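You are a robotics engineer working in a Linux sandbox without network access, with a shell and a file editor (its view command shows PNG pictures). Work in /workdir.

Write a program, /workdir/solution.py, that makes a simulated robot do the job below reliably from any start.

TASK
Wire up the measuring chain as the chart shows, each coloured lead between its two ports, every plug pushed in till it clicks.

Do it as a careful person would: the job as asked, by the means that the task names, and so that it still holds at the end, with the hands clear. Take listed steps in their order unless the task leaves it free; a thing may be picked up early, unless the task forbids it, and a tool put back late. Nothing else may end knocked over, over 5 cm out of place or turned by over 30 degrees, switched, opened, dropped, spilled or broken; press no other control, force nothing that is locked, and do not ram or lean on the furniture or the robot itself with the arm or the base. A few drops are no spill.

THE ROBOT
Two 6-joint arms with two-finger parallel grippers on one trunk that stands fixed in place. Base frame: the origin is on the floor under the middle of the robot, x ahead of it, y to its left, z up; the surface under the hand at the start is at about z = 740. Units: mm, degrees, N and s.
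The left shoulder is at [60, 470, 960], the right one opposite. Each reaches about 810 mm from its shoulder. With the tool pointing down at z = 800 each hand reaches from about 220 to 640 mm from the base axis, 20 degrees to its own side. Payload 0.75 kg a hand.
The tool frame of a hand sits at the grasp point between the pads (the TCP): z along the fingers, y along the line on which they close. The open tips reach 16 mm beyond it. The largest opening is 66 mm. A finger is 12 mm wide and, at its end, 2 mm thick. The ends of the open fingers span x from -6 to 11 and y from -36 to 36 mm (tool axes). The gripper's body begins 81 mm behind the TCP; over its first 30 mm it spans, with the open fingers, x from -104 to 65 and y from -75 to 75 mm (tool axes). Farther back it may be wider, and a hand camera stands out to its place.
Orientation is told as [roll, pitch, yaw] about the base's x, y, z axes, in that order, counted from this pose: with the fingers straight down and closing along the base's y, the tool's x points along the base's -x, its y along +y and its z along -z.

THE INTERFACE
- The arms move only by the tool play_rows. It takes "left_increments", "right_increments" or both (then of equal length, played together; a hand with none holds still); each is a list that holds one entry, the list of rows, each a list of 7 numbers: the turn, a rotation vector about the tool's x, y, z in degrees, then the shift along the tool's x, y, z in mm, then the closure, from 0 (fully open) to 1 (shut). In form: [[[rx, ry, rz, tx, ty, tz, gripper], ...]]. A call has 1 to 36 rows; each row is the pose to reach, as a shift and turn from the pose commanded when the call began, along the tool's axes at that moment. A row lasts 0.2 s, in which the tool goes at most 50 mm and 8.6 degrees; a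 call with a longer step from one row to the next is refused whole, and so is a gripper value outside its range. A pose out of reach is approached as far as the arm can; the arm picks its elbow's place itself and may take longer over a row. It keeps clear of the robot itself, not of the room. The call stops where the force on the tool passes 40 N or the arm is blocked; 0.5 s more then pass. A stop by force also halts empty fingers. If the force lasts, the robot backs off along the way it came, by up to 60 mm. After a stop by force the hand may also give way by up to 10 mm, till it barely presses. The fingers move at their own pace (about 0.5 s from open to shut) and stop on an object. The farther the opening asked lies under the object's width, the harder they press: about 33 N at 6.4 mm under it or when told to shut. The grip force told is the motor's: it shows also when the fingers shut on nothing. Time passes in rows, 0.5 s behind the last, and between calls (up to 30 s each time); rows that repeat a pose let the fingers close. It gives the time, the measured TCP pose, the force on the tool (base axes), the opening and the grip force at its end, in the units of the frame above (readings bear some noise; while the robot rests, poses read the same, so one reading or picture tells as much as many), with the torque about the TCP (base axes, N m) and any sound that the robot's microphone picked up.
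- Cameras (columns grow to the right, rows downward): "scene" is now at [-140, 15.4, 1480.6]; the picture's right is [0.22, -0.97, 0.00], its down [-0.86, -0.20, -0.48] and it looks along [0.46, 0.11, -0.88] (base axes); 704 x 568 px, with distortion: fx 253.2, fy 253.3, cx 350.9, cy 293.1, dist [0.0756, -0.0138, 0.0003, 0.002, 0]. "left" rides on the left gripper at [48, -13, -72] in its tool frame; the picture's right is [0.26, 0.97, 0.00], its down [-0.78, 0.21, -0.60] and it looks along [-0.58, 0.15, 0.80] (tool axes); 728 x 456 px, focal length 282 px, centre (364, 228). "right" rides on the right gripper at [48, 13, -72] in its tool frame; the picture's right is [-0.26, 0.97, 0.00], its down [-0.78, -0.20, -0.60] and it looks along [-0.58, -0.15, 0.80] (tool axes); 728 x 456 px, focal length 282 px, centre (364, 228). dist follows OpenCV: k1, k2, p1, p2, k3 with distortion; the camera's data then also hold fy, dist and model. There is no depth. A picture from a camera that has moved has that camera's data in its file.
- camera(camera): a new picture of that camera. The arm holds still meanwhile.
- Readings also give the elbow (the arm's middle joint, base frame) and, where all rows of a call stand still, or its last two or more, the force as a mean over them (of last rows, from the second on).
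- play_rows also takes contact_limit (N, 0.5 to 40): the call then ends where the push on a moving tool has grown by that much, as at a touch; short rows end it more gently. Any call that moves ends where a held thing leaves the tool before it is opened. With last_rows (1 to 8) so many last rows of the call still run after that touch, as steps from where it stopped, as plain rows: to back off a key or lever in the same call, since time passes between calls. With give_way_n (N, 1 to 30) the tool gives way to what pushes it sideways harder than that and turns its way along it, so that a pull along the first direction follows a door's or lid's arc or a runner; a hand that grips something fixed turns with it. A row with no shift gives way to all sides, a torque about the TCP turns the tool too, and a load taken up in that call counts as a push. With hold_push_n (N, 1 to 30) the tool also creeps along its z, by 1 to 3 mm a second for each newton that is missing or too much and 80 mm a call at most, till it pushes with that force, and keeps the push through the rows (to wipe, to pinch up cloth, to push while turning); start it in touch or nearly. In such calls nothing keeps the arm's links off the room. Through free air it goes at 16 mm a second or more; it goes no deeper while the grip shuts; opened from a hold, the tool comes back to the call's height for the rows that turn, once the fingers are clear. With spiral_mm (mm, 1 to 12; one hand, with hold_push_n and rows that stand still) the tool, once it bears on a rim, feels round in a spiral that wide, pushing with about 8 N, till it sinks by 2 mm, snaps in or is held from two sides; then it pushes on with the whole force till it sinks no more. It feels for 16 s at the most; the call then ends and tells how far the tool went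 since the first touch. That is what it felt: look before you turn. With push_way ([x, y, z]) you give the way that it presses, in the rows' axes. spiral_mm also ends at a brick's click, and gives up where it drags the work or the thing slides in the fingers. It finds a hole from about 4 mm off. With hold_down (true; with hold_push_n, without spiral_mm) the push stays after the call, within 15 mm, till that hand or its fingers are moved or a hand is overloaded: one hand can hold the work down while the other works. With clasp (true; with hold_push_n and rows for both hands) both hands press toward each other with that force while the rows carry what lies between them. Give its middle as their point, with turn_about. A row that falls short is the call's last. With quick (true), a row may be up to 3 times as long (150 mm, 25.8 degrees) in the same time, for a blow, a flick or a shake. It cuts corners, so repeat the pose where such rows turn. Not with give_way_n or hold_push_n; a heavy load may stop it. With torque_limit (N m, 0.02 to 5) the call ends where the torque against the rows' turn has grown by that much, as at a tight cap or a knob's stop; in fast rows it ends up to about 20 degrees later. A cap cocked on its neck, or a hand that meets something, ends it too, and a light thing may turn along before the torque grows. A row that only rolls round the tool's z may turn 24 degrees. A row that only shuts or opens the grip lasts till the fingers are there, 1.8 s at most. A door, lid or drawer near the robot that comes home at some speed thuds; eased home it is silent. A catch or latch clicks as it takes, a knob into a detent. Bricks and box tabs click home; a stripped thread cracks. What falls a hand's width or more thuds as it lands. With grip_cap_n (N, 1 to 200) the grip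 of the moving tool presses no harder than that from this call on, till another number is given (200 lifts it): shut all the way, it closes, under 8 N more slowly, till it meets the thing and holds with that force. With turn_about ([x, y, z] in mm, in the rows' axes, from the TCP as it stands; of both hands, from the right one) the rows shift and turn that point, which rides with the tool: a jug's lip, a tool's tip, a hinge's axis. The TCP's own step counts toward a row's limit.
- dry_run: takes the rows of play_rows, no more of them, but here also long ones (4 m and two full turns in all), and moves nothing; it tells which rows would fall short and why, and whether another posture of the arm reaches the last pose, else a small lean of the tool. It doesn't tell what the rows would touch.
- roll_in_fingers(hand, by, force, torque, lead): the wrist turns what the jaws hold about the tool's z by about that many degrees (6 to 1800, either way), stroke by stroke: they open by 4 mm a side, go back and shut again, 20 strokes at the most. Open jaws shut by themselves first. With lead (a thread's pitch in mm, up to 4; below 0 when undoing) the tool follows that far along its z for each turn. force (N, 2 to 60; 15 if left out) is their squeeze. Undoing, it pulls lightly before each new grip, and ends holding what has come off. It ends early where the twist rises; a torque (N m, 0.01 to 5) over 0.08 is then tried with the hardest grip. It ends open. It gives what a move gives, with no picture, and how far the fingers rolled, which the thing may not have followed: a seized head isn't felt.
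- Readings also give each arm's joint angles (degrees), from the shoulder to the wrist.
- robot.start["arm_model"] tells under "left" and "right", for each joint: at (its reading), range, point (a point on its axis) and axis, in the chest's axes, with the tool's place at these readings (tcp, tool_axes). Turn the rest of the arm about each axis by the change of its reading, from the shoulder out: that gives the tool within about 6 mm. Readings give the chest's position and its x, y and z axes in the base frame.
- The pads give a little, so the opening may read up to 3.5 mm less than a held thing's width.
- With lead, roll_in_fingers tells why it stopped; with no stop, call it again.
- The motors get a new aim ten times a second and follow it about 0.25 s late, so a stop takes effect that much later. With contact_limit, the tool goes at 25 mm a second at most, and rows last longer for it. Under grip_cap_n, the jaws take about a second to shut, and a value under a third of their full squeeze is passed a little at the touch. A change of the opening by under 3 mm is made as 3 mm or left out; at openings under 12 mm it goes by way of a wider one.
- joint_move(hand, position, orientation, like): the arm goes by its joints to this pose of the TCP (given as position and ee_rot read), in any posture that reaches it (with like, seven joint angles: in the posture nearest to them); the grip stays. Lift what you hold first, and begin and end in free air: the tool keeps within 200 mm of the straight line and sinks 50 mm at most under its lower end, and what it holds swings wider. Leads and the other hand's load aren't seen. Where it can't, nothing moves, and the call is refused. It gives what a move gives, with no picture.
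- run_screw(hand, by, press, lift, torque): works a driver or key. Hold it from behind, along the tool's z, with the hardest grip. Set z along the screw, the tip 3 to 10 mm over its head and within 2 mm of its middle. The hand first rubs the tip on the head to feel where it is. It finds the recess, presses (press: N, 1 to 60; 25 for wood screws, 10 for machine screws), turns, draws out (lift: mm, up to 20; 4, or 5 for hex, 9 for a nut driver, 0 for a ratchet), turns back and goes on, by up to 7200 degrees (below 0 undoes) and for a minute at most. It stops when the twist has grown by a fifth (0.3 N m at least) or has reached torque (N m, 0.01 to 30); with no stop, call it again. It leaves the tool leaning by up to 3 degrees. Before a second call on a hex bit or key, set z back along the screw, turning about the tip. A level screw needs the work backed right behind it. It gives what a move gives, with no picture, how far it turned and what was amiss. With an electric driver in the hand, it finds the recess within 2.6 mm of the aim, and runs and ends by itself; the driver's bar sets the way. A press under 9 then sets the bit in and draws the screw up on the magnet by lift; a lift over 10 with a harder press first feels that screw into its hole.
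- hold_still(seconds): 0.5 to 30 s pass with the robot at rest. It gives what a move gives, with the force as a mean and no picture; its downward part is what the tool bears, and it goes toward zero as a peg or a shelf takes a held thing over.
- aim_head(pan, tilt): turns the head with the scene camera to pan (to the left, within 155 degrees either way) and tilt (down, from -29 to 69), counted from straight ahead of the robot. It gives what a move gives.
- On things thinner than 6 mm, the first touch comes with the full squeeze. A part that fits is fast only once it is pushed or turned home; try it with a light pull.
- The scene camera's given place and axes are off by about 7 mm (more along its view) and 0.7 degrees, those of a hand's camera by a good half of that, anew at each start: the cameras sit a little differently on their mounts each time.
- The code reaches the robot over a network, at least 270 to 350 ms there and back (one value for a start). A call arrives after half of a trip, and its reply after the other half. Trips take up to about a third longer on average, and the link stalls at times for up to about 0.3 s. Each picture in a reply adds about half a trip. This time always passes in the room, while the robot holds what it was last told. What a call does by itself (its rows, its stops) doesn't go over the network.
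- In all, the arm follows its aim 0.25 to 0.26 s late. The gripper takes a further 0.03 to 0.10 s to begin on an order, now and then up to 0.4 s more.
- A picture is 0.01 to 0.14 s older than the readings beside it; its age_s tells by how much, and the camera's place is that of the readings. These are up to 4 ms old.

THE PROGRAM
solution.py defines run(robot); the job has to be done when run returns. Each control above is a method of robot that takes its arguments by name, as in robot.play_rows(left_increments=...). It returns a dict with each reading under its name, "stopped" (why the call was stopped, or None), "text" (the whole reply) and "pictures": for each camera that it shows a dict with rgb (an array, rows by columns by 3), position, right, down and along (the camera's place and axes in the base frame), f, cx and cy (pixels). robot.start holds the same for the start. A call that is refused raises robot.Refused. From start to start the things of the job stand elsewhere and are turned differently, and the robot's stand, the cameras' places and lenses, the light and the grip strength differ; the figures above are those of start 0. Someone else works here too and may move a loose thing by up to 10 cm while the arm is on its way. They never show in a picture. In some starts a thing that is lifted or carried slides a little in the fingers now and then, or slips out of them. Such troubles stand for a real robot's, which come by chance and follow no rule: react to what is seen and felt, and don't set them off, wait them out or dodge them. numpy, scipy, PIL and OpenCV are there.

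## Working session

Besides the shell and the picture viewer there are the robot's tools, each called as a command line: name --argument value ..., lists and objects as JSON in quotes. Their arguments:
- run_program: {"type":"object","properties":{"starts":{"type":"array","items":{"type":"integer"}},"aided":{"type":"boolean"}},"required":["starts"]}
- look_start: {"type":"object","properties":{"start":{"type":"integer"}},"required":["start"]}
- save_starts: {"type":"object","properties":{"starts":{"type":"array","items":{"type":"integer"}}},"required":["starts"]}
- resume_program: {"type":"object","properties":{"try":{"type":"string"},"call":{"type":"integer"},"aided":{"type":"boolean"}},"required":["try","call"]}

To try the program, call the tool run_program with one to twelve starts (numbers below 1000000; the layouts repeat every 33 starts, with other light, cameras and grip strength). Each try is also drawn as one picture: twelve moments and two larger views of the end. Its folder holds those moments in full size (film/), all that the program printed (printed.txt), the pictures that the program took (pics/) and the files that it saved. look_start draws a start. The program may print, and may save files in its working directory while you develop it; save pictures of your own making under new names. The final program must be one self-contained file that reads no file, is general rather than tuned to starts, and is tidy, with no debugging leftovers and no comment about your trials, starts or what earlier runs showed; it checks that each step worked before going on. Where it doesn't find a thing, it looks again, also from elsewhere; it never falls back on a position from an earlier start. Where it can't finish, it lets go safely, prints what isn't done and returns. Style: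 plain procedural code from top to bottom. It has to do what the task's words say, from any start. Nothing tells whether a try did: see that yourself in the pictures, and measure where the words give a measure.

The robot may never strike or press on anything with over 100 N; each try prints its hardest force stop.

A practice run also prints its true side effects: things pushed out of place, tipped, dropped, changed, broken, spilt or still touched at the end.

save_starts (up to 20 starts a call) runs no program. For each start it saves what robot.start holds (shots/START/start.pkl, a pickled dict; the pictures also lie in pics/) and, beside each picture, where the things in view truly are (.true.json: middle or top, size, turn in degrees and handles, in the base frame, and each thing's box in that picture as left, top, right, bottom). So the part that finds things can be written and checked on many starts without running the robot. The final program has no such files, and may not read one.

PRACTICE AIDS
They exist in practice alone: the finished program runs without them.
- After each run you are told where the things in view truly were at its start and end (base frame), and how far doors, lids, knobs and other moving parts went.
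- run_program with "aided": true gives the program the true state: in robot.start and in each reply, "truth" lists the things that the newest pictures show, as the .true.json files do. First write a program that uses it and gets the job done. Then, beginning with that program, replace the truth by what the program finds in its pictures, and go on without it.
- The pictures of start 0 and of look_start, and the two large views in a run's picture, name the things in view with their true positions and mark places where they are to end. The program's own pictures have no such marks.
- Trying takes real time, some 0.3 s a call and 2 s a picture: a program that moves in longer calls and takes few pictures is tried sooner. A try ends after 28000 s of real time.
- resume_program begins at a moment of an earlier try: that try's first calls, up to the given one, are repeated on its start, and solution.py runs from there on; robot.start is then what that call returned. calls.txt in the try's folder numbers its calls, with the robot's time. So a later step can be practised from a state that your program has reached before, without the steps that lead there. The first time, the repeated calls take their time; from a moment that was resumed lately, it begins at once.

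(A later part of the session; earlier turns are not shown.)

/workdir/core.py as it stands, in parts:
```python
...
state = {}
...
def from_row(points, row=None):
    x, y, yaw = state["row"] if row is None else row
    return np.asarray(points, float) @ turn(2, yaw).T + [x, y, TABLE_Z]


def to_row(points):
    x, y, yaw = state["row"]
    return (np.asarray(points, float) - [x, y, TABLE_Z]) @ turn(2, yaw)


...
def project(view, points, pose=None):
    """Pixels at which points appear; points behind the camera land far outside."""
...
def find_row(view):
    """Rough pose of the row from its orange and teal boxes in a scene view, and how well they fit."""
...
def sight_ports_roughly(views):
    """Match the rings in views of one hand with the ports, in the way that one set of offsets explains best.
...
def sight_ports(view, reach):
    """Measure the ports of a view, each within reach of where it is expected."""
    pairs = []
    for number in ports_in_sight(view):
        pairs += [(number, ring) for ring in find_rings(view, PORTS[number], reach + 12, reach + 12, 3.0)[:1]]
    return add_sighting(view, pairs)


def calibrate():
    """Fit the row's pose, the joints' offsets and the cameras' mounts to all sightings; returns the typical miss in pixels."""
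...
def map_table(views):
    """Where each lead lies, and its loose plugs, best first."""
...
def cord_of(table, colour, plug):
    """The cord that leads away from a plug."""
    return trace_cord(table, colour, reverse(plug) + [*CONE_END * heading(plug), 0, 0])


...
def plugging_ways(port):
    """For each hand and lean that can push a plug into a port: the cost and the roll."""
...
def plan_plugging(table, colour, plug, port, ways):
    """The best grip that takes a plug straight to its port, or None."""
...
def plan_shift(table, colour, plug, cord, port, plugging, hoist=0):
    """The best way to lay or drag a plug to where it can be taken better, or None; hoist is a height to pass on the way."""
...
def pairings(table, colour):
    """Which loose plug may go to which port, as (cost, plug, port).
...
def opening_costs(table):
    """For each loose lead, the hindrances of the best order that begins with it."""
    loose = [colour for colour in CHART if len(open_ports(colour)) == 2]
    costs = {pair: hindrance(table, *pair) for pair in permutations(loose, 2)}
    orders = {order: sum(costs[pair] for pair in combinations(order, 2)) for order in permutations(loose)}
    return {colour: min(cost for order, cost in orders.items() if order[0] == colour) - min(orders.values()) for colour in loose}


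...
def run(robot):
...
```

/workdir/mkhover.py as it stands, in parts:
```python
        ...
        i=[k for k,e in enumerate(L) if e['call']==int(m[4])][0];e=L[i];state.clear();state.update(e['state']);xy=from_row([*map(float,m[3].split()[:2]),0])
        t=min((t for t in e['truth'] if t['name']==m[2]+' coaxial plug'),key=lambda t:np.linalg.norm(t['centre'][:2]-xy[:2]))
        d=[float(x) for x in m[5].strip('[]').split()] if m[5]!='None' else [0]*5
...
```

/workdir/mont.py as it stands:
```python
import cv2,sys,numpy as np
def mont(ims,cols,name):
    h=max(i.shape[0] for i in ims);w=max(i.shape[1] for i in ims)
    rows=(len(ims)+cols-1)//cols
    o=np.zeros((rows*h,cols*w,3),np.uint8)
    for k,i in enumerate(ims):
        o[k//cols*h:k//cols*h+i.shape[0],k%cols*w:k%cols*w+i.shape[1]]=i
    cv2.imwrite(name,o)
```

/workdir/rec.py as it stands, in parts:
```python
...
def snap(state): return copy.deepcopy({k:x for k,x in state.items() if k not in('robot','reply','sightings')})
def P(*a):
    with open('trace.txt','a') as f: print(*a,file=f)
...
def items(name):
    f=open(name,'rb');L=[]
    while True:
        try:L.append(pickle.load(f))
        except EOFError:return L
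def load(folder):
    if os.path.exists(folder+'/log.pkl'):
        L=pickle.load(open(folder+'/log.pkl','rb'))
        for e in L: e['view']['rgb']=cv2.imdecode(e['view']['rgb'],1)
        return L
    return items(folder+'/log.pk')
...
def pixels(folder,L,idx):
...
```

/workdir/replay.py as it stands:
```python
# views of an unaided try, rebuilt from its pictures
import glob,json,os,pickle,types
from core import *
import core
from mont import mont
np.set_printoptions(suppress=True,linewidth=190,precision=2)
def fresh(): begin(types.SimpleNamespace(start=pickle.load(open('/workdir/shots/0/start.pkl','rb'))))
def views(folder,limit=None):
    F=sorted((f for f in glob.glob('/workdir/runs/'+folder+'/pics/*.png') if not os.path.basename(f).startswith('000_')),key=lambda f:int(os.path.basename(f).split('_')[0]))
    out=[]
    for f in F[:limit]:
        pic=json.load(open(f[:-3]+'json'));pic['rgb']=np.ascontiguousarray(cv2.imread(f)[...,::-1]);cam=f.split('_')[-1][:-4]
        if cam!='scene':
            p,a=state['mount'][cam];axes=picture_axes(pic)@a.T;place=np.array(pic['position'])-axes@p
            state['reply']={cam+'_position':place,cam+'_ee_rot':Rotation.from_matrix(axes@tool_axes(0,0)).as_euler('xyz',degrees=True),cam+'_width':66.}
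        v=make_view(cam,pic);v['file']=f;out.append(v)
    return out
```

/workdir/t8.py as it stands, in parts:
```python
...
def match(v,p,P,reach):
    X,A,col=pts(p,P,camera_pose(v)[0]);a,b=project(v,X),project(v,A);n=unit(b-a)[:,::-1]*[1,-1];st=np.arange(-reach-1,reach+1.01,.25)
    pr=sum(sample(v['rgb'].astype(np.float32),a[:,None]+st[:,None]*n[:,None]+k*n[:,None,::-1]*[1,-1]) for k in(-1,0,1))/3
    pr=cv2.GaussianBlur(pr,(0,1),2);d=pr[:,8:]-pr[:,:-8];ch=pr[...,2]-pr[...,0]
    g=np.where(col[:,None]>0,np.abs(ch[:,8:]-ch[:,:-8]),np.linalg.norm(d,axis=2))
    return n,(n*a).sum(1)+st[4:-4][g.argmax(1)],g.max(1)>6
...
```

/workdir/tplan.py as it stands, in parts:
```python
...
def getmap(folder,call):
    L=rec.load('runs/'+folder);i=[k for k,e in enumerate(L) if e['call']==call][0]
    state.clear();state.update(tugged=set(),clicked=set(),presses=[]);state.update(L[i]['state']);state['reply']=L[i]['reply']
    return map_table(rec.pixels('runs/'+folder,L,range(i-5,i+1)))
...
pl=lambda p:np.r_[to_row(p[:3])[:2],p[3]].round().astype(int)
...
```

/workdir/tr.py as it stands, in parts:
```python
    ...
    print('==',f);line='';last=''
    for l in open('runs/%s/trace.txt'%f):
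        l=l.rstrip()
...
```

View /workdir/v/a.png

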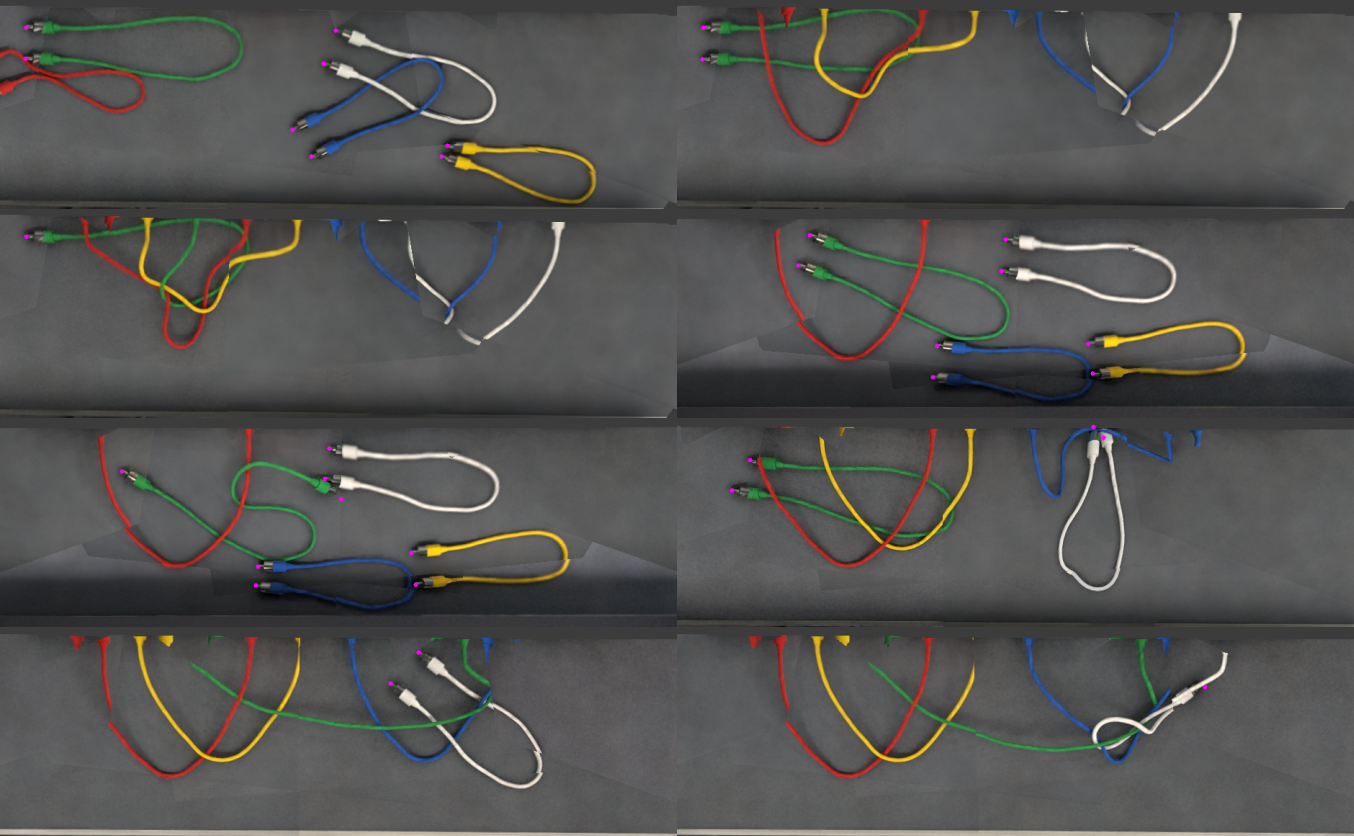

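```bash
cd /workdir && cat > tclose.py <<'EOF'
from tplan import *
import re
ims=[]
for a in sys.argv[1:]:
    f,calls=a.split(':');L=rec.load('runs/'+f);T=open('runs/'+f+'/trace.txt').read()
    for c in map(int,calls.split(',')):
        g=eval(re.search(r'@%d t=.*\n(?:@ order.*\n)?GRIP \S+ (.*)'%c,T)[1]);x,y,yaw=map(float,g[4].strip('[]').split())
        i=[k for k,e in enumerate(L) if e['call']==c][0]+1;state.clear();state.update(L[i]['state'])
        v=rec.pixels('runs/'+f,L,[i])[0];im=v['rgb'][...,::-1].copy();p=project(v,from_row([x,y,int(g[3][1:])])).round().astype(int)
        cv2.circle(im,tuple(p.tolist()),3,(255,0,255),1)
        im=cv2.getRectSubPix(im,(240,200),tuple(map(float,p)));im=cv2.resize(im[::-1,::-1],None,fx=1.5,fy=1.5,interpolation=cv2.INTER_CUBIC);cv2.putText(im,'%s %d %s'%(f[9:],c,g[3]),(4,18),0,.6,(0,255,255),1);ims.append(im)
        print(f,c,g[:5],[(to_row(t['centre']).round().tolist(),t['tilt']) for t in L[i]['truth'] if t['name']==g[0]+' coaxial plug'])
mont(ims,4,'v/a.png')
EOF
python3 tclose.py 032_start1014:339,356,407,489,595 032_start1012:410,427,444,551 032_start52:533,555,572
cat > torder.py <<'EOF'
import glob,re,subprocess,os
F=[f[5:] for f in sorted(glob.glob('runs/0*_start*')) if int(f[5:8])>=24 and os.path.exists(f+'/trace.txt')]
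rows=[]
for f in F:
    out=subprocess.run(['python3','tr.py',f],capture_output=True,text=True).stdout;o=[];n={}
    for l in out.split('\n'):
        m=re.match(r'@\d+ ([rygbw])\d+ ',l)
        if m:
            c=m[1];n.setdefault(c,[0,0,0]);n[c][0]+=l.endswith('sh');n[c][1]+=l.endswith('FAIL');n[c][2]+=('FORCE' in l or 'blk' in l)
            if c not in o:o.append(c)
    rows.append((int(f.split('start')[1])%33,f[:3],' '.join('%-7s'%(c+('s%d'%n[c][0] if n[c][0] else '')+('F%d'%n[c][1] if n[c][1] else '')+'!'*n[c][2]) for c in o)))
for r in sorted(rows):print(*r)
EOF
python3 torder.py
```

```text
032_start1014 339 ('white', 10, 'right', 'r7', '[ -49 -150   13]') [([-34.0, -127.0, 8.0], 90), ([-18.0, -143.0, 7.0], 90)]
032_start1014 356 ('white', 10, 'right', 'r7', '[ -49 -149   15]') [([-34.0, -127.0, 8.0], 90), ([-18.0, -143.0, 7.0], 90)]
032_start1014 407 ('white', 10, 'right', 'r7', '[ -24 -147   14]') [([-34.0, -127.0, 8.0], 90), ([-18.0, -143.0, 7.0], 90)]
032_start1014 489 ('green', 8, 'left', 'r3', '[-61 281 447]') [([-104.0, 349.0, 8.0], 90), ([-63.0, 326.0, 7.0], 90)]
032_start1014 595 ('green', 3, 'right', 'r3', '[-197  183  425]') [([-170.0, 233.0, 8.0], 90), ([-19.0, -177.0, 43.0], 88)]
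032_start1012 410 ('green', 8, 'right', 'r3', '[-34 171 419]') [([-86.0, 392.0, 8.0], 90), ([-42.0, 393.0, 7.0], 90)]
032_start1012 427 ('green', 8, 'right', 'r3', '[-44 156 423]') [([-86.0, 392.0, 8.0], 90), ([-42.0, 393.0, 7.0], 90)]
032_start1012 444 ('green', 8, 'right', 'r3', '[-47 142 437]') [([-86.0, 392.0, 8.0], 90), ([-42.0, 393.0, 7.0], 90)]
032_start1012 551 ('green', 8, 'right', 'r3', '[-36 170 428]') [([-86.0, 392.0, 8.0], 90), ([-42.0, 393.0, 7.0], 90)]
032_start52 533 ('white', 7, 'right', 'r7', '[ -77 -236   12]') [([-65.0, -231.0, 8.0], 90), ([-11.0, -314.0, 42.0], 90)]
032_start52 555 ('white', 7, 'right', 'r7', '[ -74 -254   -3]') [([-65.0, -249.0, 7.0], 90), ([-11.0, -315.0, 42.0], 91)]
032_start52 572 ('white', 7, 'right', 'r7', '[ -75 -254   -2]') [([-65.0, -249.0, 7.0], 90), ([-11.0, -315.0, 42.0], 91)]
0 024 
0 025 
0 026 
0 031 ys1     w       rs2     bs1     gs3F5! 
1 027 ys1F5   w       b       gs1     r      
2 027 ys2F16! b       w       gs1     r      
3 027 yF50!   w       b       gs1     r      
5 027 y       w       bs1     gs1     r      
6 027 r       b       gs1     ys2F9   ws1F1  
7 027 ys6F26! b       w       r       gs3F6  
8 028 r       b       ys1     gs1     ws2    
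9 028 b       ys1     w       gs2     r      
11 028 ys1     b       w       gs1     r      
12 028 b       ys1     w       gs1     rs2F2! 
13 028 r       b       gs1     ys2     ws1F1  
14 028 r       ys1     b       w       gs2    
15 028 rs1     ys1     ws2     bs2     gs4F2  
16 028 r       ys1     b       ws1     gs2    
17 028 b       r       ys1     w       gs1    
18 028 ys1     b       w       gs1     r      
19 031 ys1     b       w       r       g      
19 031 ys1     b       w       r       g      
19 032 gs1     r       ys1     b       ws2F1  
19 032 gs1     r       ys1     b       ws2F1  
19 032 gs1     r       ys1     b       ws4F5!!
20 028 ys2     ws1     b       gs2     rF1    
21 028 b       ys1     w       gs1     r      
22 032 r       ys1     ws2F1   b       gF21   
24 032 ys1     bs1F1   r       ws1F5   gs4F2  
26 031 rs1     gs1     ys1     b       w      
28 031 r       gs1F1   ys1     ws1     b      
31 031 b       rs1     y       w       gs2F7! 
32 032 r       gs47    ys1     w       b      
```

View /workdir/v/a.png

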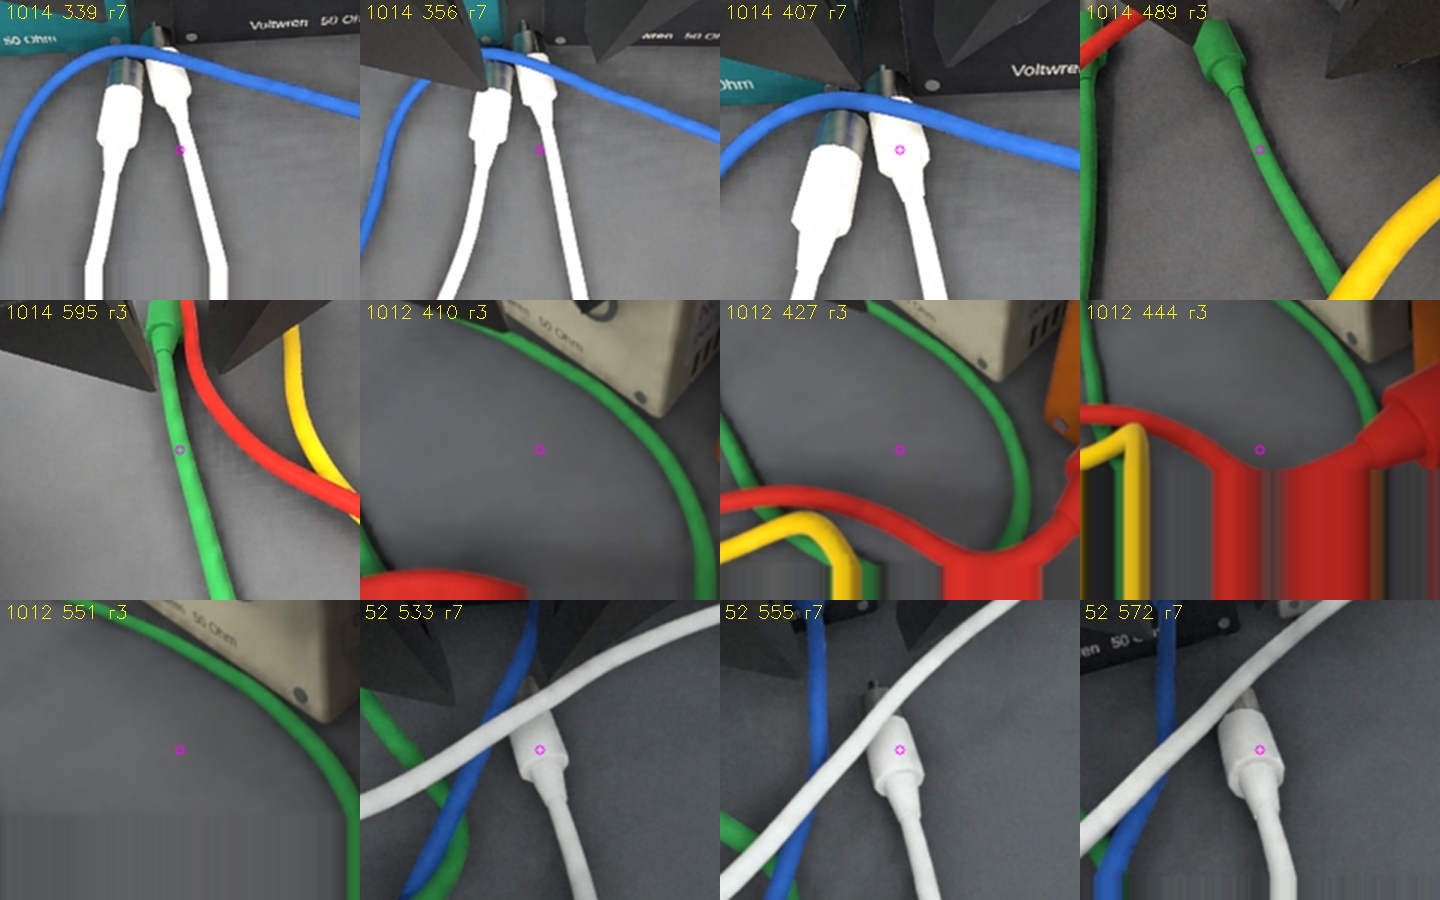

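```bash
cd /workdir && cat > topen.py <<'EOF'
# opening maps of all layouts, cached
import glob,os,pickle
from tplan import *
import replay
from multiprocessing import Pool
def build(k,f):
    if os.path.exists('runs/'+f+'/log.pk'): tb=getmap(f,70)
    else:
        replay.fresh();V=replay.views(f,33);state['row']=state['rough row']=find_row(V[0])[0]
        for W in (V[1:14],V[14:27]):
            known=list(state['sightings']);sight_ports_roughly(W[:3]);calibrate()
            for v in W[3:]:sight_ports(v,12);calibrate()
            state['sightings']=known;[sight_ports(v,3) for v in W];calibrate()
        tb=map_table(V[27:33])
    keep=('camera','rgb','f','dist','centre','joints','opening')
    pickle.dump((rec.snap(state),[{a:v[a] for a in keep} for v in tb['views']]),open('/tmp/open%d.pk'%k,'wb'))
def opening(k):
    st,V=pickle.load(open('/tmp/open%d.pk'%k,'rb'));state.clear();state.update(st);return map_table(V)
def one(k):
    tb=opening(k);o=[]
    for c in 'red yellow green blue white'.split():
        cost,plug,port=min(pairings(tb,c),key=lambda p:p[0]);w=plugging_ways(port)
        if plug is None:o.append(c[0]+' ?');continue
        g=plan_plugging(tb,c,plug,port,w)
        if g is None or g['cost']>2.5:
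            s=plan_shift(tb,c,plug,cord_of(tb,c,plug),port,w)
            if s and (not g or s['cost']<g['cost']):g=s
        o.append('%s(%4d,%4d)%s'%(c[0],*pl(plug)[:2],' none ' if not g else '%s%4.1f '%('d' if 'end' not in g else 'C' if 'trail' in g else 'P',g['cost'])))
    return k,' '.join(o),' '.join('%s%.0f'%(c[0],v) for c,v in opening_costs(tb).items())
if __name__=='__main__':
    F={}
    for f in sorted(glob.glob('runs/0[23]*_start*')):
        k=int(f.split('start')[1])%33
        if int(f[5:8])>=27 and len(glob.glob(f+'/pics/*'))>100 and (os.path.exists(f+'/log.pk') or k not in F):F[k]=f[5:]
    with Pool(2) as P:
        P.starmap(build,[(k,F[k]) for k in sorted(F) if not os.path.exists('/tmp/open%d.pk'%k)])
        for r in P.map(one,sorted(F)):print('%2d'%r[0],*r[1:])
EOF
OMP_NUM_THREADS=1 OPENBLAS_NUM_THREADS=1 python3 topen.py
```

```text
 0 r(-207, 325)d 1.9  y(-196,-181)P 2.7  g( -28, 341)C 7.9  b(-160,  72)d 0.7  w( -54,-115)d 2.0  r1 y0 g5 b2 w12
 1 r(-162, 391)d 0.3  y(-206,-158)P 4.8  g( -41, 326)P 5.1  b(-173, 111)d 1.2  w( -53, -61)d 2.3  r4 y0 g3 b2 w13
 2 r( -74, 436)d 0.5  y(-202,-176)P 2.7  g( -46, 324)C 5.1  b(-114,  12)d 0.7  w( -52, -93)d 2.6  r3 y0 g2 b9 w12
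 3 r( -92, 427)d 1.4  y(-244,-165)P 3.4  g( -42, 312)P 5.1  b(-167,  85)d 1.2  w( -48, -23)d 2.3  r4 y0 g3 b0 w2
 4 r(-146, 262)d 0.2  y(-195,-226)P 3.1  g( -38, 236)P 4.6  b(-172,  -6)d 0.6  w( -61,-132)d 1.7  r0 y0 g2 b2 w12
 5 r( -62, 462)d 1.4  y(-211,-164)P 3.6  g( -69, 300)P 3.0  b(-189,  52)P 3.7  w( -38,-103)d 2.2  r3 y0 g3 b8 w13
 6 r(-100, 420)d 1.1  y(-224,-192)P 2.9  g( -49, 245)P 4.4  b(-133,  47)d 1.0  w( -51, -61)d 2.2  r0 y1 g0 b1 w11
 7 r(-213, 372)d 0.2  y(-202,-171)P 2.6  g( -44, 291)P 4.5  b( -95,   2)d 1.0  w( -64,-102)C 5.0  r2 y0 g2 b9 w12
 8 r(-151, 272)d 0.8  y(-182,-248)P 3.1  g( -71, 375)P 4.4  b(-142,  53)d 1.1  w( -46, -46)d 2.3  r0 y0 g3 b0 w9
 9 r(-177, 254)d 0.5  y(-237,-204)P 3.6  g( -70, 319)P 4.0  b( -69,  -4)d 1.5  w( -61,-146)d 3.4  r3 y0 g2 b1 w11
10 r(-136, 432)d 0.5  y(-213,-212)P 2.9  g( -40, 224)P 4.0  b( -45,  -3)d 1.5  w( -71,-135)d 1.8  r0 y0 g1 b7 w10
11 r( -69, 463)d 1.1  y(-205,-147)P 2.5  g( -64, 321)P 4.7  b( -98, -22)d 0.6  w( -40,-134)d 1.8  r3 y0 g2 b9 w13
12 r(-167, 296)d 0.5  y(-222,-136)P 2.9  g( -54, 326)P 4.4  b(-156, 121)d 0.6  w( -68,-122)d 1.8  r10 y0 g6 b0 w9
13 r(-153, 350)d 0.9  y(-209,-207)P 4.1  g( -41, 264)P 4.7  b(-167,  88)d 1.8  w( -51, -19)d 1.4  r0 y4 g3 b0 w12
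14 r(-158, 241)d 0.5  y(-207,-164)C 5.6  g( -41, 288)P 3.9  b(-144, -21)d 1.2  w( -46,-159)d 2.2  r2 y0 g6 b7 w8
15 r(-168, 285)d 0.2  y(-177,-175)P 4.4  g( -45, 291)P 5.1  b(-113,   9)d 1.1  w( -43,-139)P 2.7  r1 y0 g4 b7 w10
16 r(-174, 293)d 0.7  y(-204,-171)P 2.7  g( -72, 394)P 4.0  b( -97, -25)d 0.9  w( -53,-109)d 2.0  r0 y0 g1 b7 w13
17 r(-144, 321)d 1.7  y(-229,-212)P 2.7  g( -41, 405)C 7.7  b(-137,  72)d 0.8  w( -39,-107)d 2.0  r0 y6 g3 b0 w12
18 r(-157, 376)d 1.3  y(-234,-190)P 3.9  g( -63, 323)P 4.3  b(-134,  19)d 1.2  w( -42,-141)d 2.2  r3 y0 g4 b3 w11
19 r( -65, 428)d 1.5  y(-193,-203)P 2.6  g( -46, 334)C 7.5  b( -61,   3)d 1.5  w( -37,-142)d 2.0  r3 y0 g1 b6 w12
20 r(-138, 436)d 0.5  y(-194,-195)P 3.0  g( -53, 312)P 4.1  b(-109,  16)d 1.1  w( -47, -39)P 2.9  r4 y0 g0 b12 w13
21 r(-182, 406)d 0.2  y(-242,-191)P 3.5  g(-109, 284)P 3.7  b(-117,  29)d 1.0  w( -45,-160)d 1.4  r3 y0 g4 b1 w9
22 r( -82, 462)d 1.6  y(-217,-196)P 5.5  g( -36, 383)P 5.7  b(-160,  14)d 1.3  w( -45, -46)P 3.5  r0 y0 g3 b6 w9
23 r(-154, 289)d 0.2  y(-188,-202)P 2.9  g( -82, 375)P 2.9  b(-151, -57)d 0.8  w( -64,-144)d 2.0  r0 y0 g6 b6 w11
24 r(-180, 260)d 0.5  y(-234,-158)P 3.5  g( -58, 319)P 4.0  b( -53, 121)d 2.5  w( -25,-161)P 4.4  r14 y0 g3 b6 w9
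25 r(-156, 266)d 1.3  y(-248,-198)P 3.7  g( -38, 355)P 5.9  b(-136,  27)d 1.2  w( -66,-133)P 2.7  r0 y0 g6 b0 w8
26 r( -60, 436)P 2.8  y(-218,-166)P 3.3  g( -53, 222)P 3.3  b(-147,  -5)d 1.2  w( -35,  18)d 2.9  r0 y0 g0 b5 w9
27 r(-124, 407)d 0.3  y(-221,-157)P 3.2  g ? b(-148, 124)d 1.0  w( -22,-129)P 4.4  r10 y0 g5 b0 w11
28 r(-155, 279)d 1.0  y(-247,-151)P 3.5  g( -45, 243)P 4.9  b(-178,  80)d 1.1  w( -53, -17)P 2.8  r0 y1 g0 b0 w0
29 r(-135, 365)d 0.2  y(-246,-169)C 7.7  g( -36, 260)P 4.5  b(-112,   3)d 1.2  w( -46,-112)P 2.7  r0 y1 g0 b3 w3
30 r( -76, 426)d 0.2  y(-195,-251)P 3.5  g( -68, 338)P 4.2  b(-138,   0)d 1.1  w( -41, -97)d 2.2  r1 y0 g2 b1 w13
31 r(-189, 344)d 1.5  y(-205,-150)d 3.6  g( -60, 359)P 6.2  b(-144, 130)d 1.2  w( -36, -87)d 3.2  r12 y0 g4 b1 w13
32 r(-175, 419)d 0.4  y(-220,-157)P 4.5  g( -40, 237)P 4.1  b(-186,  58)d 3.4  w( -40, -37)d 1.9  r0 y0 g0 b8 w10
```

```bash
cd /workdir && ls && ls src && wc -l src/*.py core.py solution.py && cat build.sh && cat devsol.py | head -80
```

```text
__pycache__
build.sh
core.py
design.py
dev.py
devrun.py
devsol.py
e1.py
e2.py
e3.py
ed.py
exp1.py
final_candidate.py
fitarm.py
fitarm2.py
fitarm3.py
geo.py
geo2.py
geo3.py
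kin.py
lint.py
mkhover.py
mock.py
mont.py
pics
rec.py
replay.py
runs
sfm.py
shots
solution.py
src
src_020
src_027
src_028
start0
t1.py
t10.py
t11.py
t12.py
t2.py
t3.py
t4.py
t5.py
t6.py
t7.py
t8.py
t9.py
t_cal.py
tclose.py
tcord.py
tdrape.py
tgap.py
thold.py
thover.py
thyp.py
thyp2.py
topen.py
torder.py
tplan.py
tport.py
tpush.py
tr.py
tr.sh
traise.py
tseat.py
tshift.py
tsurvey.py
v
viz.py
10_base.py
15_room.py
20_motion.py
30_row.py
35_survey.py
40_plugs.py
45_table.py
50_plan.py
60_handle.py
70_run.py
   210 src/10_base.py
    55 src/15_room.py
   159 src/20_motion.py
   146 src/30_row.py
    46 src/35_survey.py
   269 src/40_plugs.py
   149 src/45_table.py
   362 src/50_plan.py
   225 src/60_handle.py
    78 src/70_run.py
  1703 core.py
  1703 solution.py
  5105 total
python3 - <<'PY'
import glob
open('core.py','w').write('\n\n\n'.join(open(f).read().strip('\n') for f in sorted(glob.glob('src/[0-9]*.py')))+'\n')
PY
import sys; sys.path.insert(0,'/workdir')
import devrun,core
def run(robot):
    core.run(devrun.install(robot))
```

```bash
cd /workdir && cat src/10_base.py src/15_room.py src/20_motion.py
```

```text
"""Wire up the measuring chain: five coaxial leads, ten plugs, two arms."""
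from contextlib import suppress
from itertools import combinations, permutations

import cv2
import numpy as np
from scipy.optimize import least_squares
from scipy.spatial.transform import Rotation

HANDS = ("left", "right")
SIDE = {"left": 1.0, "right": -1.0}

# The lengths of the arm's links, and the gripper's largest opening.
UPPER_ARM, FOREARM, HAND_LENGTH = 305.94, 300.0, 200.0
FULL_OPENING = 66.0

# Corners of a finger in tool axes, tip first; y counts from the pad's face.
FINGER = np.array([[x, y, z] for z, xs, ys in ((16, (-1.7, 8.5), (0, 2.2)), (-39.5, (-24, 18.5), (2, 18)),
                                               (-53.5, (-31, 25), (3, 24)), (-78, (-31, 21), (4, 24)))
                   for x in xs for y in ys], float)

# The instruments from left to right with their heights. The row's frame has its origin on the
# table in the middle of the front faces: x into the boxes, y to the left, z up.
TABLE_Z, TABLE_EDGE = 740.0, -270.0
BOXES = {"mains network": 122, "high pass filter": 80, "pulse limiter": 80,
         "preamplifier": 85, "step attenuator": 82, "test receiver": 132}
BOX_PITCH, BOX_WIDTH = 140.0, 120.0
BOX_Y = {name: (2.5 - i) * BOX_PITCH for i, name in enumerate(BOXES)}
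PORT_OFFSET, PORT_HEIGHT = 31.0, 42.0
PORTS = np.array([[0.0, y + side * PORT_OFFSET, PORT_HEIGHT] for y in BOX_Y.values() for side in (1, -1)])

# The chart: each lead runs from one instrument's OUTPUT (its right port) to another's INPUT (its left port).
CHART = {"red": ("mains network", "pulse limiter"), "yellow": ("pulse limiter", "high pass filter"),
         "green": ("high pass filter", "step attenuator"), "blue": ("step attenuator", "preamplifier"),
         "white": ("preamplifier", "test receiver")}
LEAD_PORTS = {colour: sorted([2 * list(BOXES).index(source) + 1, 2 * list(BOXES).index(sink)])
              for colour, (source, sink) in CHART.items()}

state = {}


# ---------------------------------------------------------------- geometry

def unit(v):
    return v / np.linalg.norm(v, axis=-1, keepdims=True)


def turn(axis, degrees):
    """Rotation about the x (0), y (1) or z (2) axis."""
    c, s = np.cos(np.radians(degrees)), np.sin(np.radians(degrees))
    j, k = (axis + 1) % 3, (axis + 2) % 3
    matrix = np.eye(3)
    matrix[j, j], matrix[k, k], matrix[k, j], matrix[j, k] = c, c, s, -s
    return matrix


def tool_axes(yaw, lean, roll=0.0):
    """Axes of a tool that faces along yaw, its fingers leaning forward, rolled about that heading."""
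    return turn(2, yaw) @ turn(0, roll) @ turn(1, -lean) @ np.diag([-1.0, 1.0, -1.0])


def from_rotvec(degrees):
    return cv2.Rodrigues(np.radians(np.asarray(degrees, float)))[0]


def to_rotvec(matrix):
    return Rotation.from_matrix(matrix).as_rotvec(degrees=True)


def shoulder(hand):
    return np.array([60.0, 470.0 * SIDE[hand], 960.0])


def forward(hand, q):
    """Place and axes of the tool at the joint angles q."""
    upper = turn(2, q[0]) @ turn(1, q[1])
    fore = upper @ turn(1, q[2])
    axes = fore @ turn(2, q[3]) @ turn(1, q[4]) @ turn(2, q[5])
    return shoulder(hand) + UPPER_ARM * upper[:, 2] + FOREARM * fore[:, 2] + HAND_LENGTH * axes[:, 2], axes


def inverse(hand, place, axes):
    """Joint angles, elbow up, that give this place and axes."""
    w = place - HAND_LENGTH * axes[:, 2] - shoulder(hand)
    bend = np.arccos(np.clip((w @ w - UPPER_ARM ** 2 - FOREARM ** 2) / (2 * UPPER_ARM * FOREARM), -1, 1))
    lift = np.arctan2(np.hypot(w[0], w[1]), w[2]) - np.arctan2(FOREARM * np.sin(bend), UPPER_ARM + FOREARM * np.cos(bend))
    arm = np.degrees([np.arctan2(w[1], w[0]), lift, bend])
    m = (turn(2, arm[0]) @ turn(1, arm[1] + arm[2])).T @ axes
    wrist = np.degrees([np.arctan2(m[1, 2], m[0, 2]), np.arccos(np.clip(m[2, 2], -1, 1)), np.arctan2(m[2, 1], -m[2, 0])])
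    return np.concatenate([arm, wrist])


def from_row(points, row=None):
    x, y, yaw = state["row"] if row is None else row
    return np.asarray(points, float) @ turn(2, yaw).T + [x, y, TABLE_Z]


def to_row(points):
    x, y, yaw = state["row"]
    return (np.asarray(points, float) - [x, y, TABLE_Z]) @ turn(2, yaw)


# ---------------------------------------------------------------- readings and pictures

def read_pose(hand):
    """Place and axes of the tool as the motors tell them."""
    roll, pitch, yaw = state["reply"][hand + "_ee_rot"]
    return np.array(state["reply"][hand + "_position"], float), turn(2, yaw) @ turn(1, pitch) @ turn(0, roll) @ tool_axes(0, 0)


def corrected(hand, joints, errors=None):
    """True place and axes of the tool at these motor angles.

    errors: six joint offsets, the camera's shift and turn on its mount, the shoulder's shift."""
    errors = state["errors"][hand] if errors is None else errors
    place, axes = forward(hand, joints + errors[:6])
    return place + errors[12:], axes


def motor_angles(hand, place, axes):
    errors = state["errors"][hand]
    return inverse(hand, place - errors[12:], axes) - errors[:6]


def read_joints(hand):
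    return inverse(hand, *read_pose(hand))


def true_pose(hand):
    return corrected(hand, read_joints(hand))


def picture_axes(picture):
    u, _, vt = np.linalg.svd(np.array([picture["right"], picture["down"], picture["along"]], float).T)
    return u @ vt


def camera_on_tool(hand, errors=None):
    errors = state["errors"][hand] if errors is None else errors
    place, axes = state["mount"][hand]
    return place + errors[6:9], from_rotvec(errors[9:12]) @ axes


def camera_pose(view, errors=None):
    """Place and axes of the camera that took a view."""
    if view["camera"] == "scene":
        return view["place"], view["axes"]
    place, axes = corrected(view["camera"], view["joints"], errors)
    offset, tilt = camera_on_tool(view["camera"], errors)
    return place + axes @ offset, axes @ tilt


def project(view, points, pose=None):
    """Pixels at which points appear; points behind the camera land far outside."""
    place, axes = camera_pose(view) if pose is None else pose
    local = (points - place) @ axes
    flat = local[..., :2] / np.maximum(local[..., 2:], 1e-3)
    if view["dist"] is not None:
        r2 = np.minimum(np.sum(flat ** 2, axis=-1, keepdims=True), 4.0)
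        flat = flat * (1 + view["dist"][0] * r2 + view["dist"][1] * r2 ** 2)
    return np.clip(flat * view["f"] + view["centre"], -3e4, 3e4)


def sample(image, pixels):
    """Values of an image at an array of pixel positions, zero outside it."""
    grid = np.asarray(pixels, np.float32)
    shape = grid.shape[:-1]
    grid = grid.reshape(-1, shape[-1], 2)
    parts = [cv2.remap(image, grid[i:i + 30000], None, cv2.INTER_LINEAR) for i in range(0, len(grid), 30000)]
    return np.concatenate(parts).reshape(shape + image.shape[2:])


def make_view(camera, picture):
    view = {"camera": camera, "rgb": np.asarray(picture["rgb"], np.uint8), "f": picture["f"], "dist": picture.get("dist"),
            "centre": np.array([picture["cx"], picture["cy"]]) - 0.5}
    if camera == "scene":
        view.update(place=np.array(picture["position"], float), axes=picture_axes(picture))
    else:
        view.update(joints=read_joints(camera), opening=state["reply"][camera + "_width"])
    return view


def call(control, **arguments):
    """Use one of the robot's controls, keep its readings and count the clicks that it heard."""
    reply = getattr(state["robot"], control)(**arguments)
    if "left_position" in reply:
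        state["reply"] = reply
    state["clicks"] += any(word in str(reply.get("heard")) for word in ("snap", "click"))
    return reply


def look(camera):
    return make_view(camera, call("camera", camera=camera)["pictures"][camera])


def begin(robot):
    state.clear()
    state.update(robot=robot, reply=robot.start, errors={}, mount={}, aim={}, goal={}, closure={}, grey={}, sightings=[],
                 clicks=0, seated=set(), doubtful=set(), clicked=set(), tugged=set(), presses=[], failures=[], meant={})
    for hand in HANDS:
        place, axes = read_pose(hand)
        picture = robot.start["pictures"].get(hand) or call("camera", camera=hand)["pictures"][hand]
        state["mount"][hand] = (axes.T @ (np.array(picture["position"]) - place), axes.T @ picture_axes(picture))
        state["errors"][hand] = np.zeros(15)
        state["aim"][hand] = (place, axes)
        state["goal"][hand] = np.zeros(6)
        state["goal"][hand] = present_pose(hand)
        state["closure"][hand] = 0.0


# ---------------------------------------------------------------- keeping clear

def frame_points(corners, spacing=14.0):
    """Points along the edges of a solid with eight corners, ordered as nested loops over its three axes."""
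    edges = [(i, i | bit) for i in range(8) for bit in (1, 2, 4) if not i & bit]
    return np.concatenate([np.linspace(corners[i], corners[j], int(np.linalg.norm(corners[i] - corners[j]) / spacing) + 2)
                           for i, j in edges])


def block_points(xs, ys, zs):
    return frame_points(np.array([[x, y, z] for x in xs for y in ys for z in zs], float))


FINGER_POINTS = np.concatenate([frame_points(FINGER[i:i + 8], 10.0) for i in (0, 4, 8)])
PALM_POINTS = np.concatenate([block_points((-31, 21), (-76, 76), (-110, -78)), block_points((-104, -30), (-22, 22), (-125, -84)),
                              block_points((-124, -60), (-22, 22), (-142, -100)), block_points((20, 65), (-26, 26), (-104, -76)),
                              block_points((-38, 38), (-42, 42), (-215, -110))])
STAND_EDGE, STAND_TOP = 160.0, 834.0


def finger_points(opening):
    points = FINGER_POINTS + [0, opening / 2, 0]
    return np.concatenate([points, points * [1, -1, 1]])


def room_distance(points):
    """Distance of each point from the instruments, the plugs in them, the chart and the robot's stand."""
    local = to_row(points)
    number = np.clip(np.round(2.5 - local[..., 1] / BOX_PITCH), 0, 5).astype(int)
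    distance = np.hypot(np.maximum(points[..., 0] - STAND_EDGE, 0), np.maximum(points[..., 2] - STAND_TOP, 0))
    for index in (number, np.maximum(number - 1, 0), np.minimum(number + 1, 5)):
        gaps = [-local[..., 0], np.abs(local[..., 1] - (2.5 - index) * BOX_PITCH) - BOX_WIDTH / 2,
                local[..., 2] - np.array(list(BOXES.values()))[index]]
        distance = np.minimum(distance, np.linalg.norm(np.maximum(gaps, 0), axis=0))
    for port in state["seated"]:
        offset = local - PORTS[port]
        offset[..., 0] = np.minimum(offset[..., 0] + 42, 0)
        distance = np.minimum(distance, np.linalg.norm(offset, axis=-1) - 8)
    return np.minimum(distance, 190 - local[..., 0])


def clearance(hand, joints, opening):
    """Least distance of the hand and the forearm from the fixed things; the fingers may come down to the table."""
    place, axes = corrected(hand, joints)
    palm = PALM_POINTS @ axes.T + place
    fingers = finger_points(opening) @ axes.T + place
    elbow = shoulder(hand) + UPPER_ARM * (turn(2, joints[0]) @ turn(1, joints[1]))[:, 2]
    forearm = np.linspace(place - HAND_LENGTH * axes[:, 2], elbow, 8)
    place, axes = forward(hand, joints)
    believed = np.concatenate([PALM_POINTS, finger_points(FULL_OPENING)]) @ axes.T + place
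    guard = np.maximum(believed[:, 0] - STAND_EDGE, believed[:, 2] - STAND_TOP).min() - 10
    return min(room_distance(np.concatenate([palm, fingers])).min(), palm[:, 2].min() - TABLE_Z - 20,
               room_distance(forearm).min() - 45, guard)


# ---------------------------------------------------------------- moving
# A pose is [x, y, z, yaw, lean, roll] of the true tool.

# How far each joint trails its aim through friction, and the range that is used (degrees).
LAG_RISING = np.array([0.28, 0.36, 0.45, 0.0, 0.0, 0.0])
LAG_FALLING = np.array([-0.24, -0.70, -0.32, 0.0, 0.0, 0.0])
JOINT_LOW = np.array([-150.0, -88.0, 16.0, -160.0, 16.0, -171.0])
JOINT_HIGH = np.array([150.0, 79.0, 163.0, 160.0, 122.0, 171.0])


def pose_joints(hand, pose):
    return motor_angles(hand, pose[:3], tool_axes(*pose[3:]))


def present_pose(hand):
    place, axes = true_pose(hand)
    yaw, roll, pitch = Rotation.from_matrix(axes @ tool_axes(0, 0)).as_euler("ZXY", degrees=True)
    return np.array([*place, yaw + 360 * np.round((state["goal"][hand][3] - yaw) / 360), -pitch, roll])


def reachable(hand, pose, spare=0.0):
    q = pose_joints(hand, pose)
    return bool(np.all(q > JOINT_LOW + spare) and np.all(q < JOINT_HIGH - spare))


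def play(hand, aims, closure=None, **options):
    """Send motor poses as rows; returns why the robot did not play them all, or None."""
    if closure is not None:
        state["closure"][hand] = closure
    for first in range(0, len(aims), 36):
        place, axes = state["aim"][hand]
        part = aims[first:first + 36]
        rows = [[*map(float, to_rotvec(axes.T @ a)), *map(float, axes.T @ (p - place)), float(state["closure"][hand])]
                for p, a in part]
        reply = call("play_rows", **{hand + "_increments": [rows]}, **options)
        state["aim"][hand] = part[-1]
        short = "out of reach" in reply["text"]
        if short or reply["stopped"]:
            state["aim"][hand] = read_pose(hand)
            if not reply["stopped"]:
                with suppress(state["robot"].Refused):
                    call("joint_move", hand=hand, position=reply[hand + "_position"], orientation=reply[hand + "_ee_rot"],
                         like=reply[hand + "_joint angles"])
            state["goal"][hand] = present_pose(hand)
            return reply["stopped"] or "out of reach"
    return None


def straight_path(hand, poses, step, swing):
    """Joint angles along straight lines through the poses."""
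    path = []
    for a, b in zip(poses, poses[1:]):
        count = int(np.ceil(max(np.linalg.norm(b[:3] - a[:3]) / step, np.sum(np.abs(b[3:] - a[3:])) / swing, 1)))
        path += [pose_joints(hand, a + (b - a) * k / count) for k in range(1, count + 1)]
    return path


def joint_path(hand, poses, step, swing):
    """Joint angles that change evenly from pose to pose."""
    path = []
    for a, b in zip(poses, poses[1:]):
        start, end = pose_joints(hand, a), pose_joints(hand, b)
        count = int(np.ceil(max(np.linalg.norm(b[:3] - a[:3]) / step, np.max(np.abs(end - start)) / swing, 1)))
        path += [start + (end - start) * k / count for k in range(1, count + 1)]
    return path


def play_joints(hand, path, rest=2, closure=None, **options):
    """Send joint angles as aims, with rows in between where a step is too long for one."""
    aims = [state["aim"][hand]]
    for joints in path:
        (start, start_axes), (place, axes) = aims[-1], forward(hand, joints)
        rotvec = to_rotvec(start_axes.T @ axes)
        count = int(np.ceil(max(np.linalg.norm(place - start) / 48, np.linalg.norm(rotvec) / 8.3, 1)))
        aims += [(start + (place - start) * k / count, start_axes @ from_rotvec(rotvec * k / count)) for k in range(1, count + 1)]
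    return play(hand, aims[1:] + aims[-1:] * rest, closure, **options)


def aimed_joints(hand):
    return inverse(hand, *state["aim"][hand])


def follow(hand, path, **options):
    """Go along joint angles, each joint aiming ahead by what friction holds it back."""
    follower = read_joints(hand)
    lag = np.clip(aimed_joints(hand) - follower, 1.6 * LAG_FALLING, 1.6 * LAG_RISING)
    aims = []
    for joints in path:
        lag = np.where(joints - follower > 0.06, np.maximum(lag, LAG_RISING),
                       np.where(joints - follower < -0.06, np.minimum(lag, LAG_FALLING), lag))
        follower = np.where(np.abs(joints - follower) > 0.06, joints, follower)
        aims.append(joints + lag)
    return play_joints(hand, aims, **options)


def move(hand, *poses, step=30.0, swing=7.0, route=straight_path, **options):
    poses = [state["goal"][hand]] + [np.array(pose, float) for pose in poses]
    state["goal"][hand] = poses[-1]
    return follow(hand, route(hand, poses, step, swing), **options)


def run_in(hand, start, end, point, tolerance):
    """Run from start to end until a point of the tool arrives on that line; returns how far the joints have to aim ahead."""
    first, last = pose_joints(hand, start), pose_joints(hand, end)
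    way = unit(end[:3] - start[:3])
    lag = np.where(last > first, LAG_RISING, LAG_FALLING)
    slack = np.where(last > first, LAG_FALLING, LAG_RISING) - lag
    state["goal"][hand] = end
    for _ in range(4):
        back = np.linspace(aimed_joints(hand), first + lag + slack, 5)[1:]
        if play_joints(hand, [*back, back[-1], *(np.linspace(first, last, 7)[1:] + lag)]):
            return None
        place, axes = true_pose(hand)
        miss = place + axes @ point - end[:3] - tool_axes(*end[3:]) @ point
        lag = lag + 0.7 * (last - read_joints(hand))
        if np.linalg.norm(np.cross(miss, way)) < tolerance and abs(miss @ way) < 2:
            break
    return lag


def is_clear(hand, poses, opening, margin, route=straight_path):
    """Whether the arm can go through the poses in one posture, keeping that margin from the fixed things."""
    if not all(reachable(hand, pose, 2) for pose in poses):
        return False
    path = np.array([pose_joints(hand, poses[0])] + route(hand, poses, 25, 10))
    if np.any(path < JOINT_LOW) or np.any(path > JOINT_HIGH) or np.any(np.abs(np.diff(path, axis=0)) > 30):
        return False
    return all(clearance(hand, joints, opening) > margin for joints in path)


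def raised(pose, height):
    return pose + [0, 0, height, 0, 0, 0]


def travel(hand, pose, **options):
    """Take the empty hand to a pose well above the table, if need be by way of a higher one."""
    start = state["goal"][hand]
    ways = [[pose]] + [[row_pose(-170, y * SIDE[hand] - state["row"][1], 230, yaw, 10), pose]
                       for y in (200, 350) for yaw in (0, pose[3])]
    for margin in (25, 10, 0):
        for way in ways:
            low = min(forward(hand, joints)[0][2] for joints in joint_path(hand, [start] + way, 40, 15))
            if low > min(start[2], pose[2]) - 30 and is_clear(hand, [start] + way, FULL_OPENING / 2, margin, joint_path):
                return move(hand, *way, route=joint_path, step=40, **options)
    return move(hand, *ways[1], route=joint_path, **options)


def set_grip(hand, opening):
    return play(hand, [state["aim"][hand]] * 2, 1 - opening / FULL_OPENING)


def row_pose(x, y, z, yaw, lean, roll=0.0):
    return np.array([*from_row([x, y, z]), yaw + state["row"][2], lean, roll])


def parking_pose(hand):
    return np.array([270.0, 440.0 * SIDE[hand], 1010.0, -20.0 * SIDE[hand], 10.0, 0.0])
```

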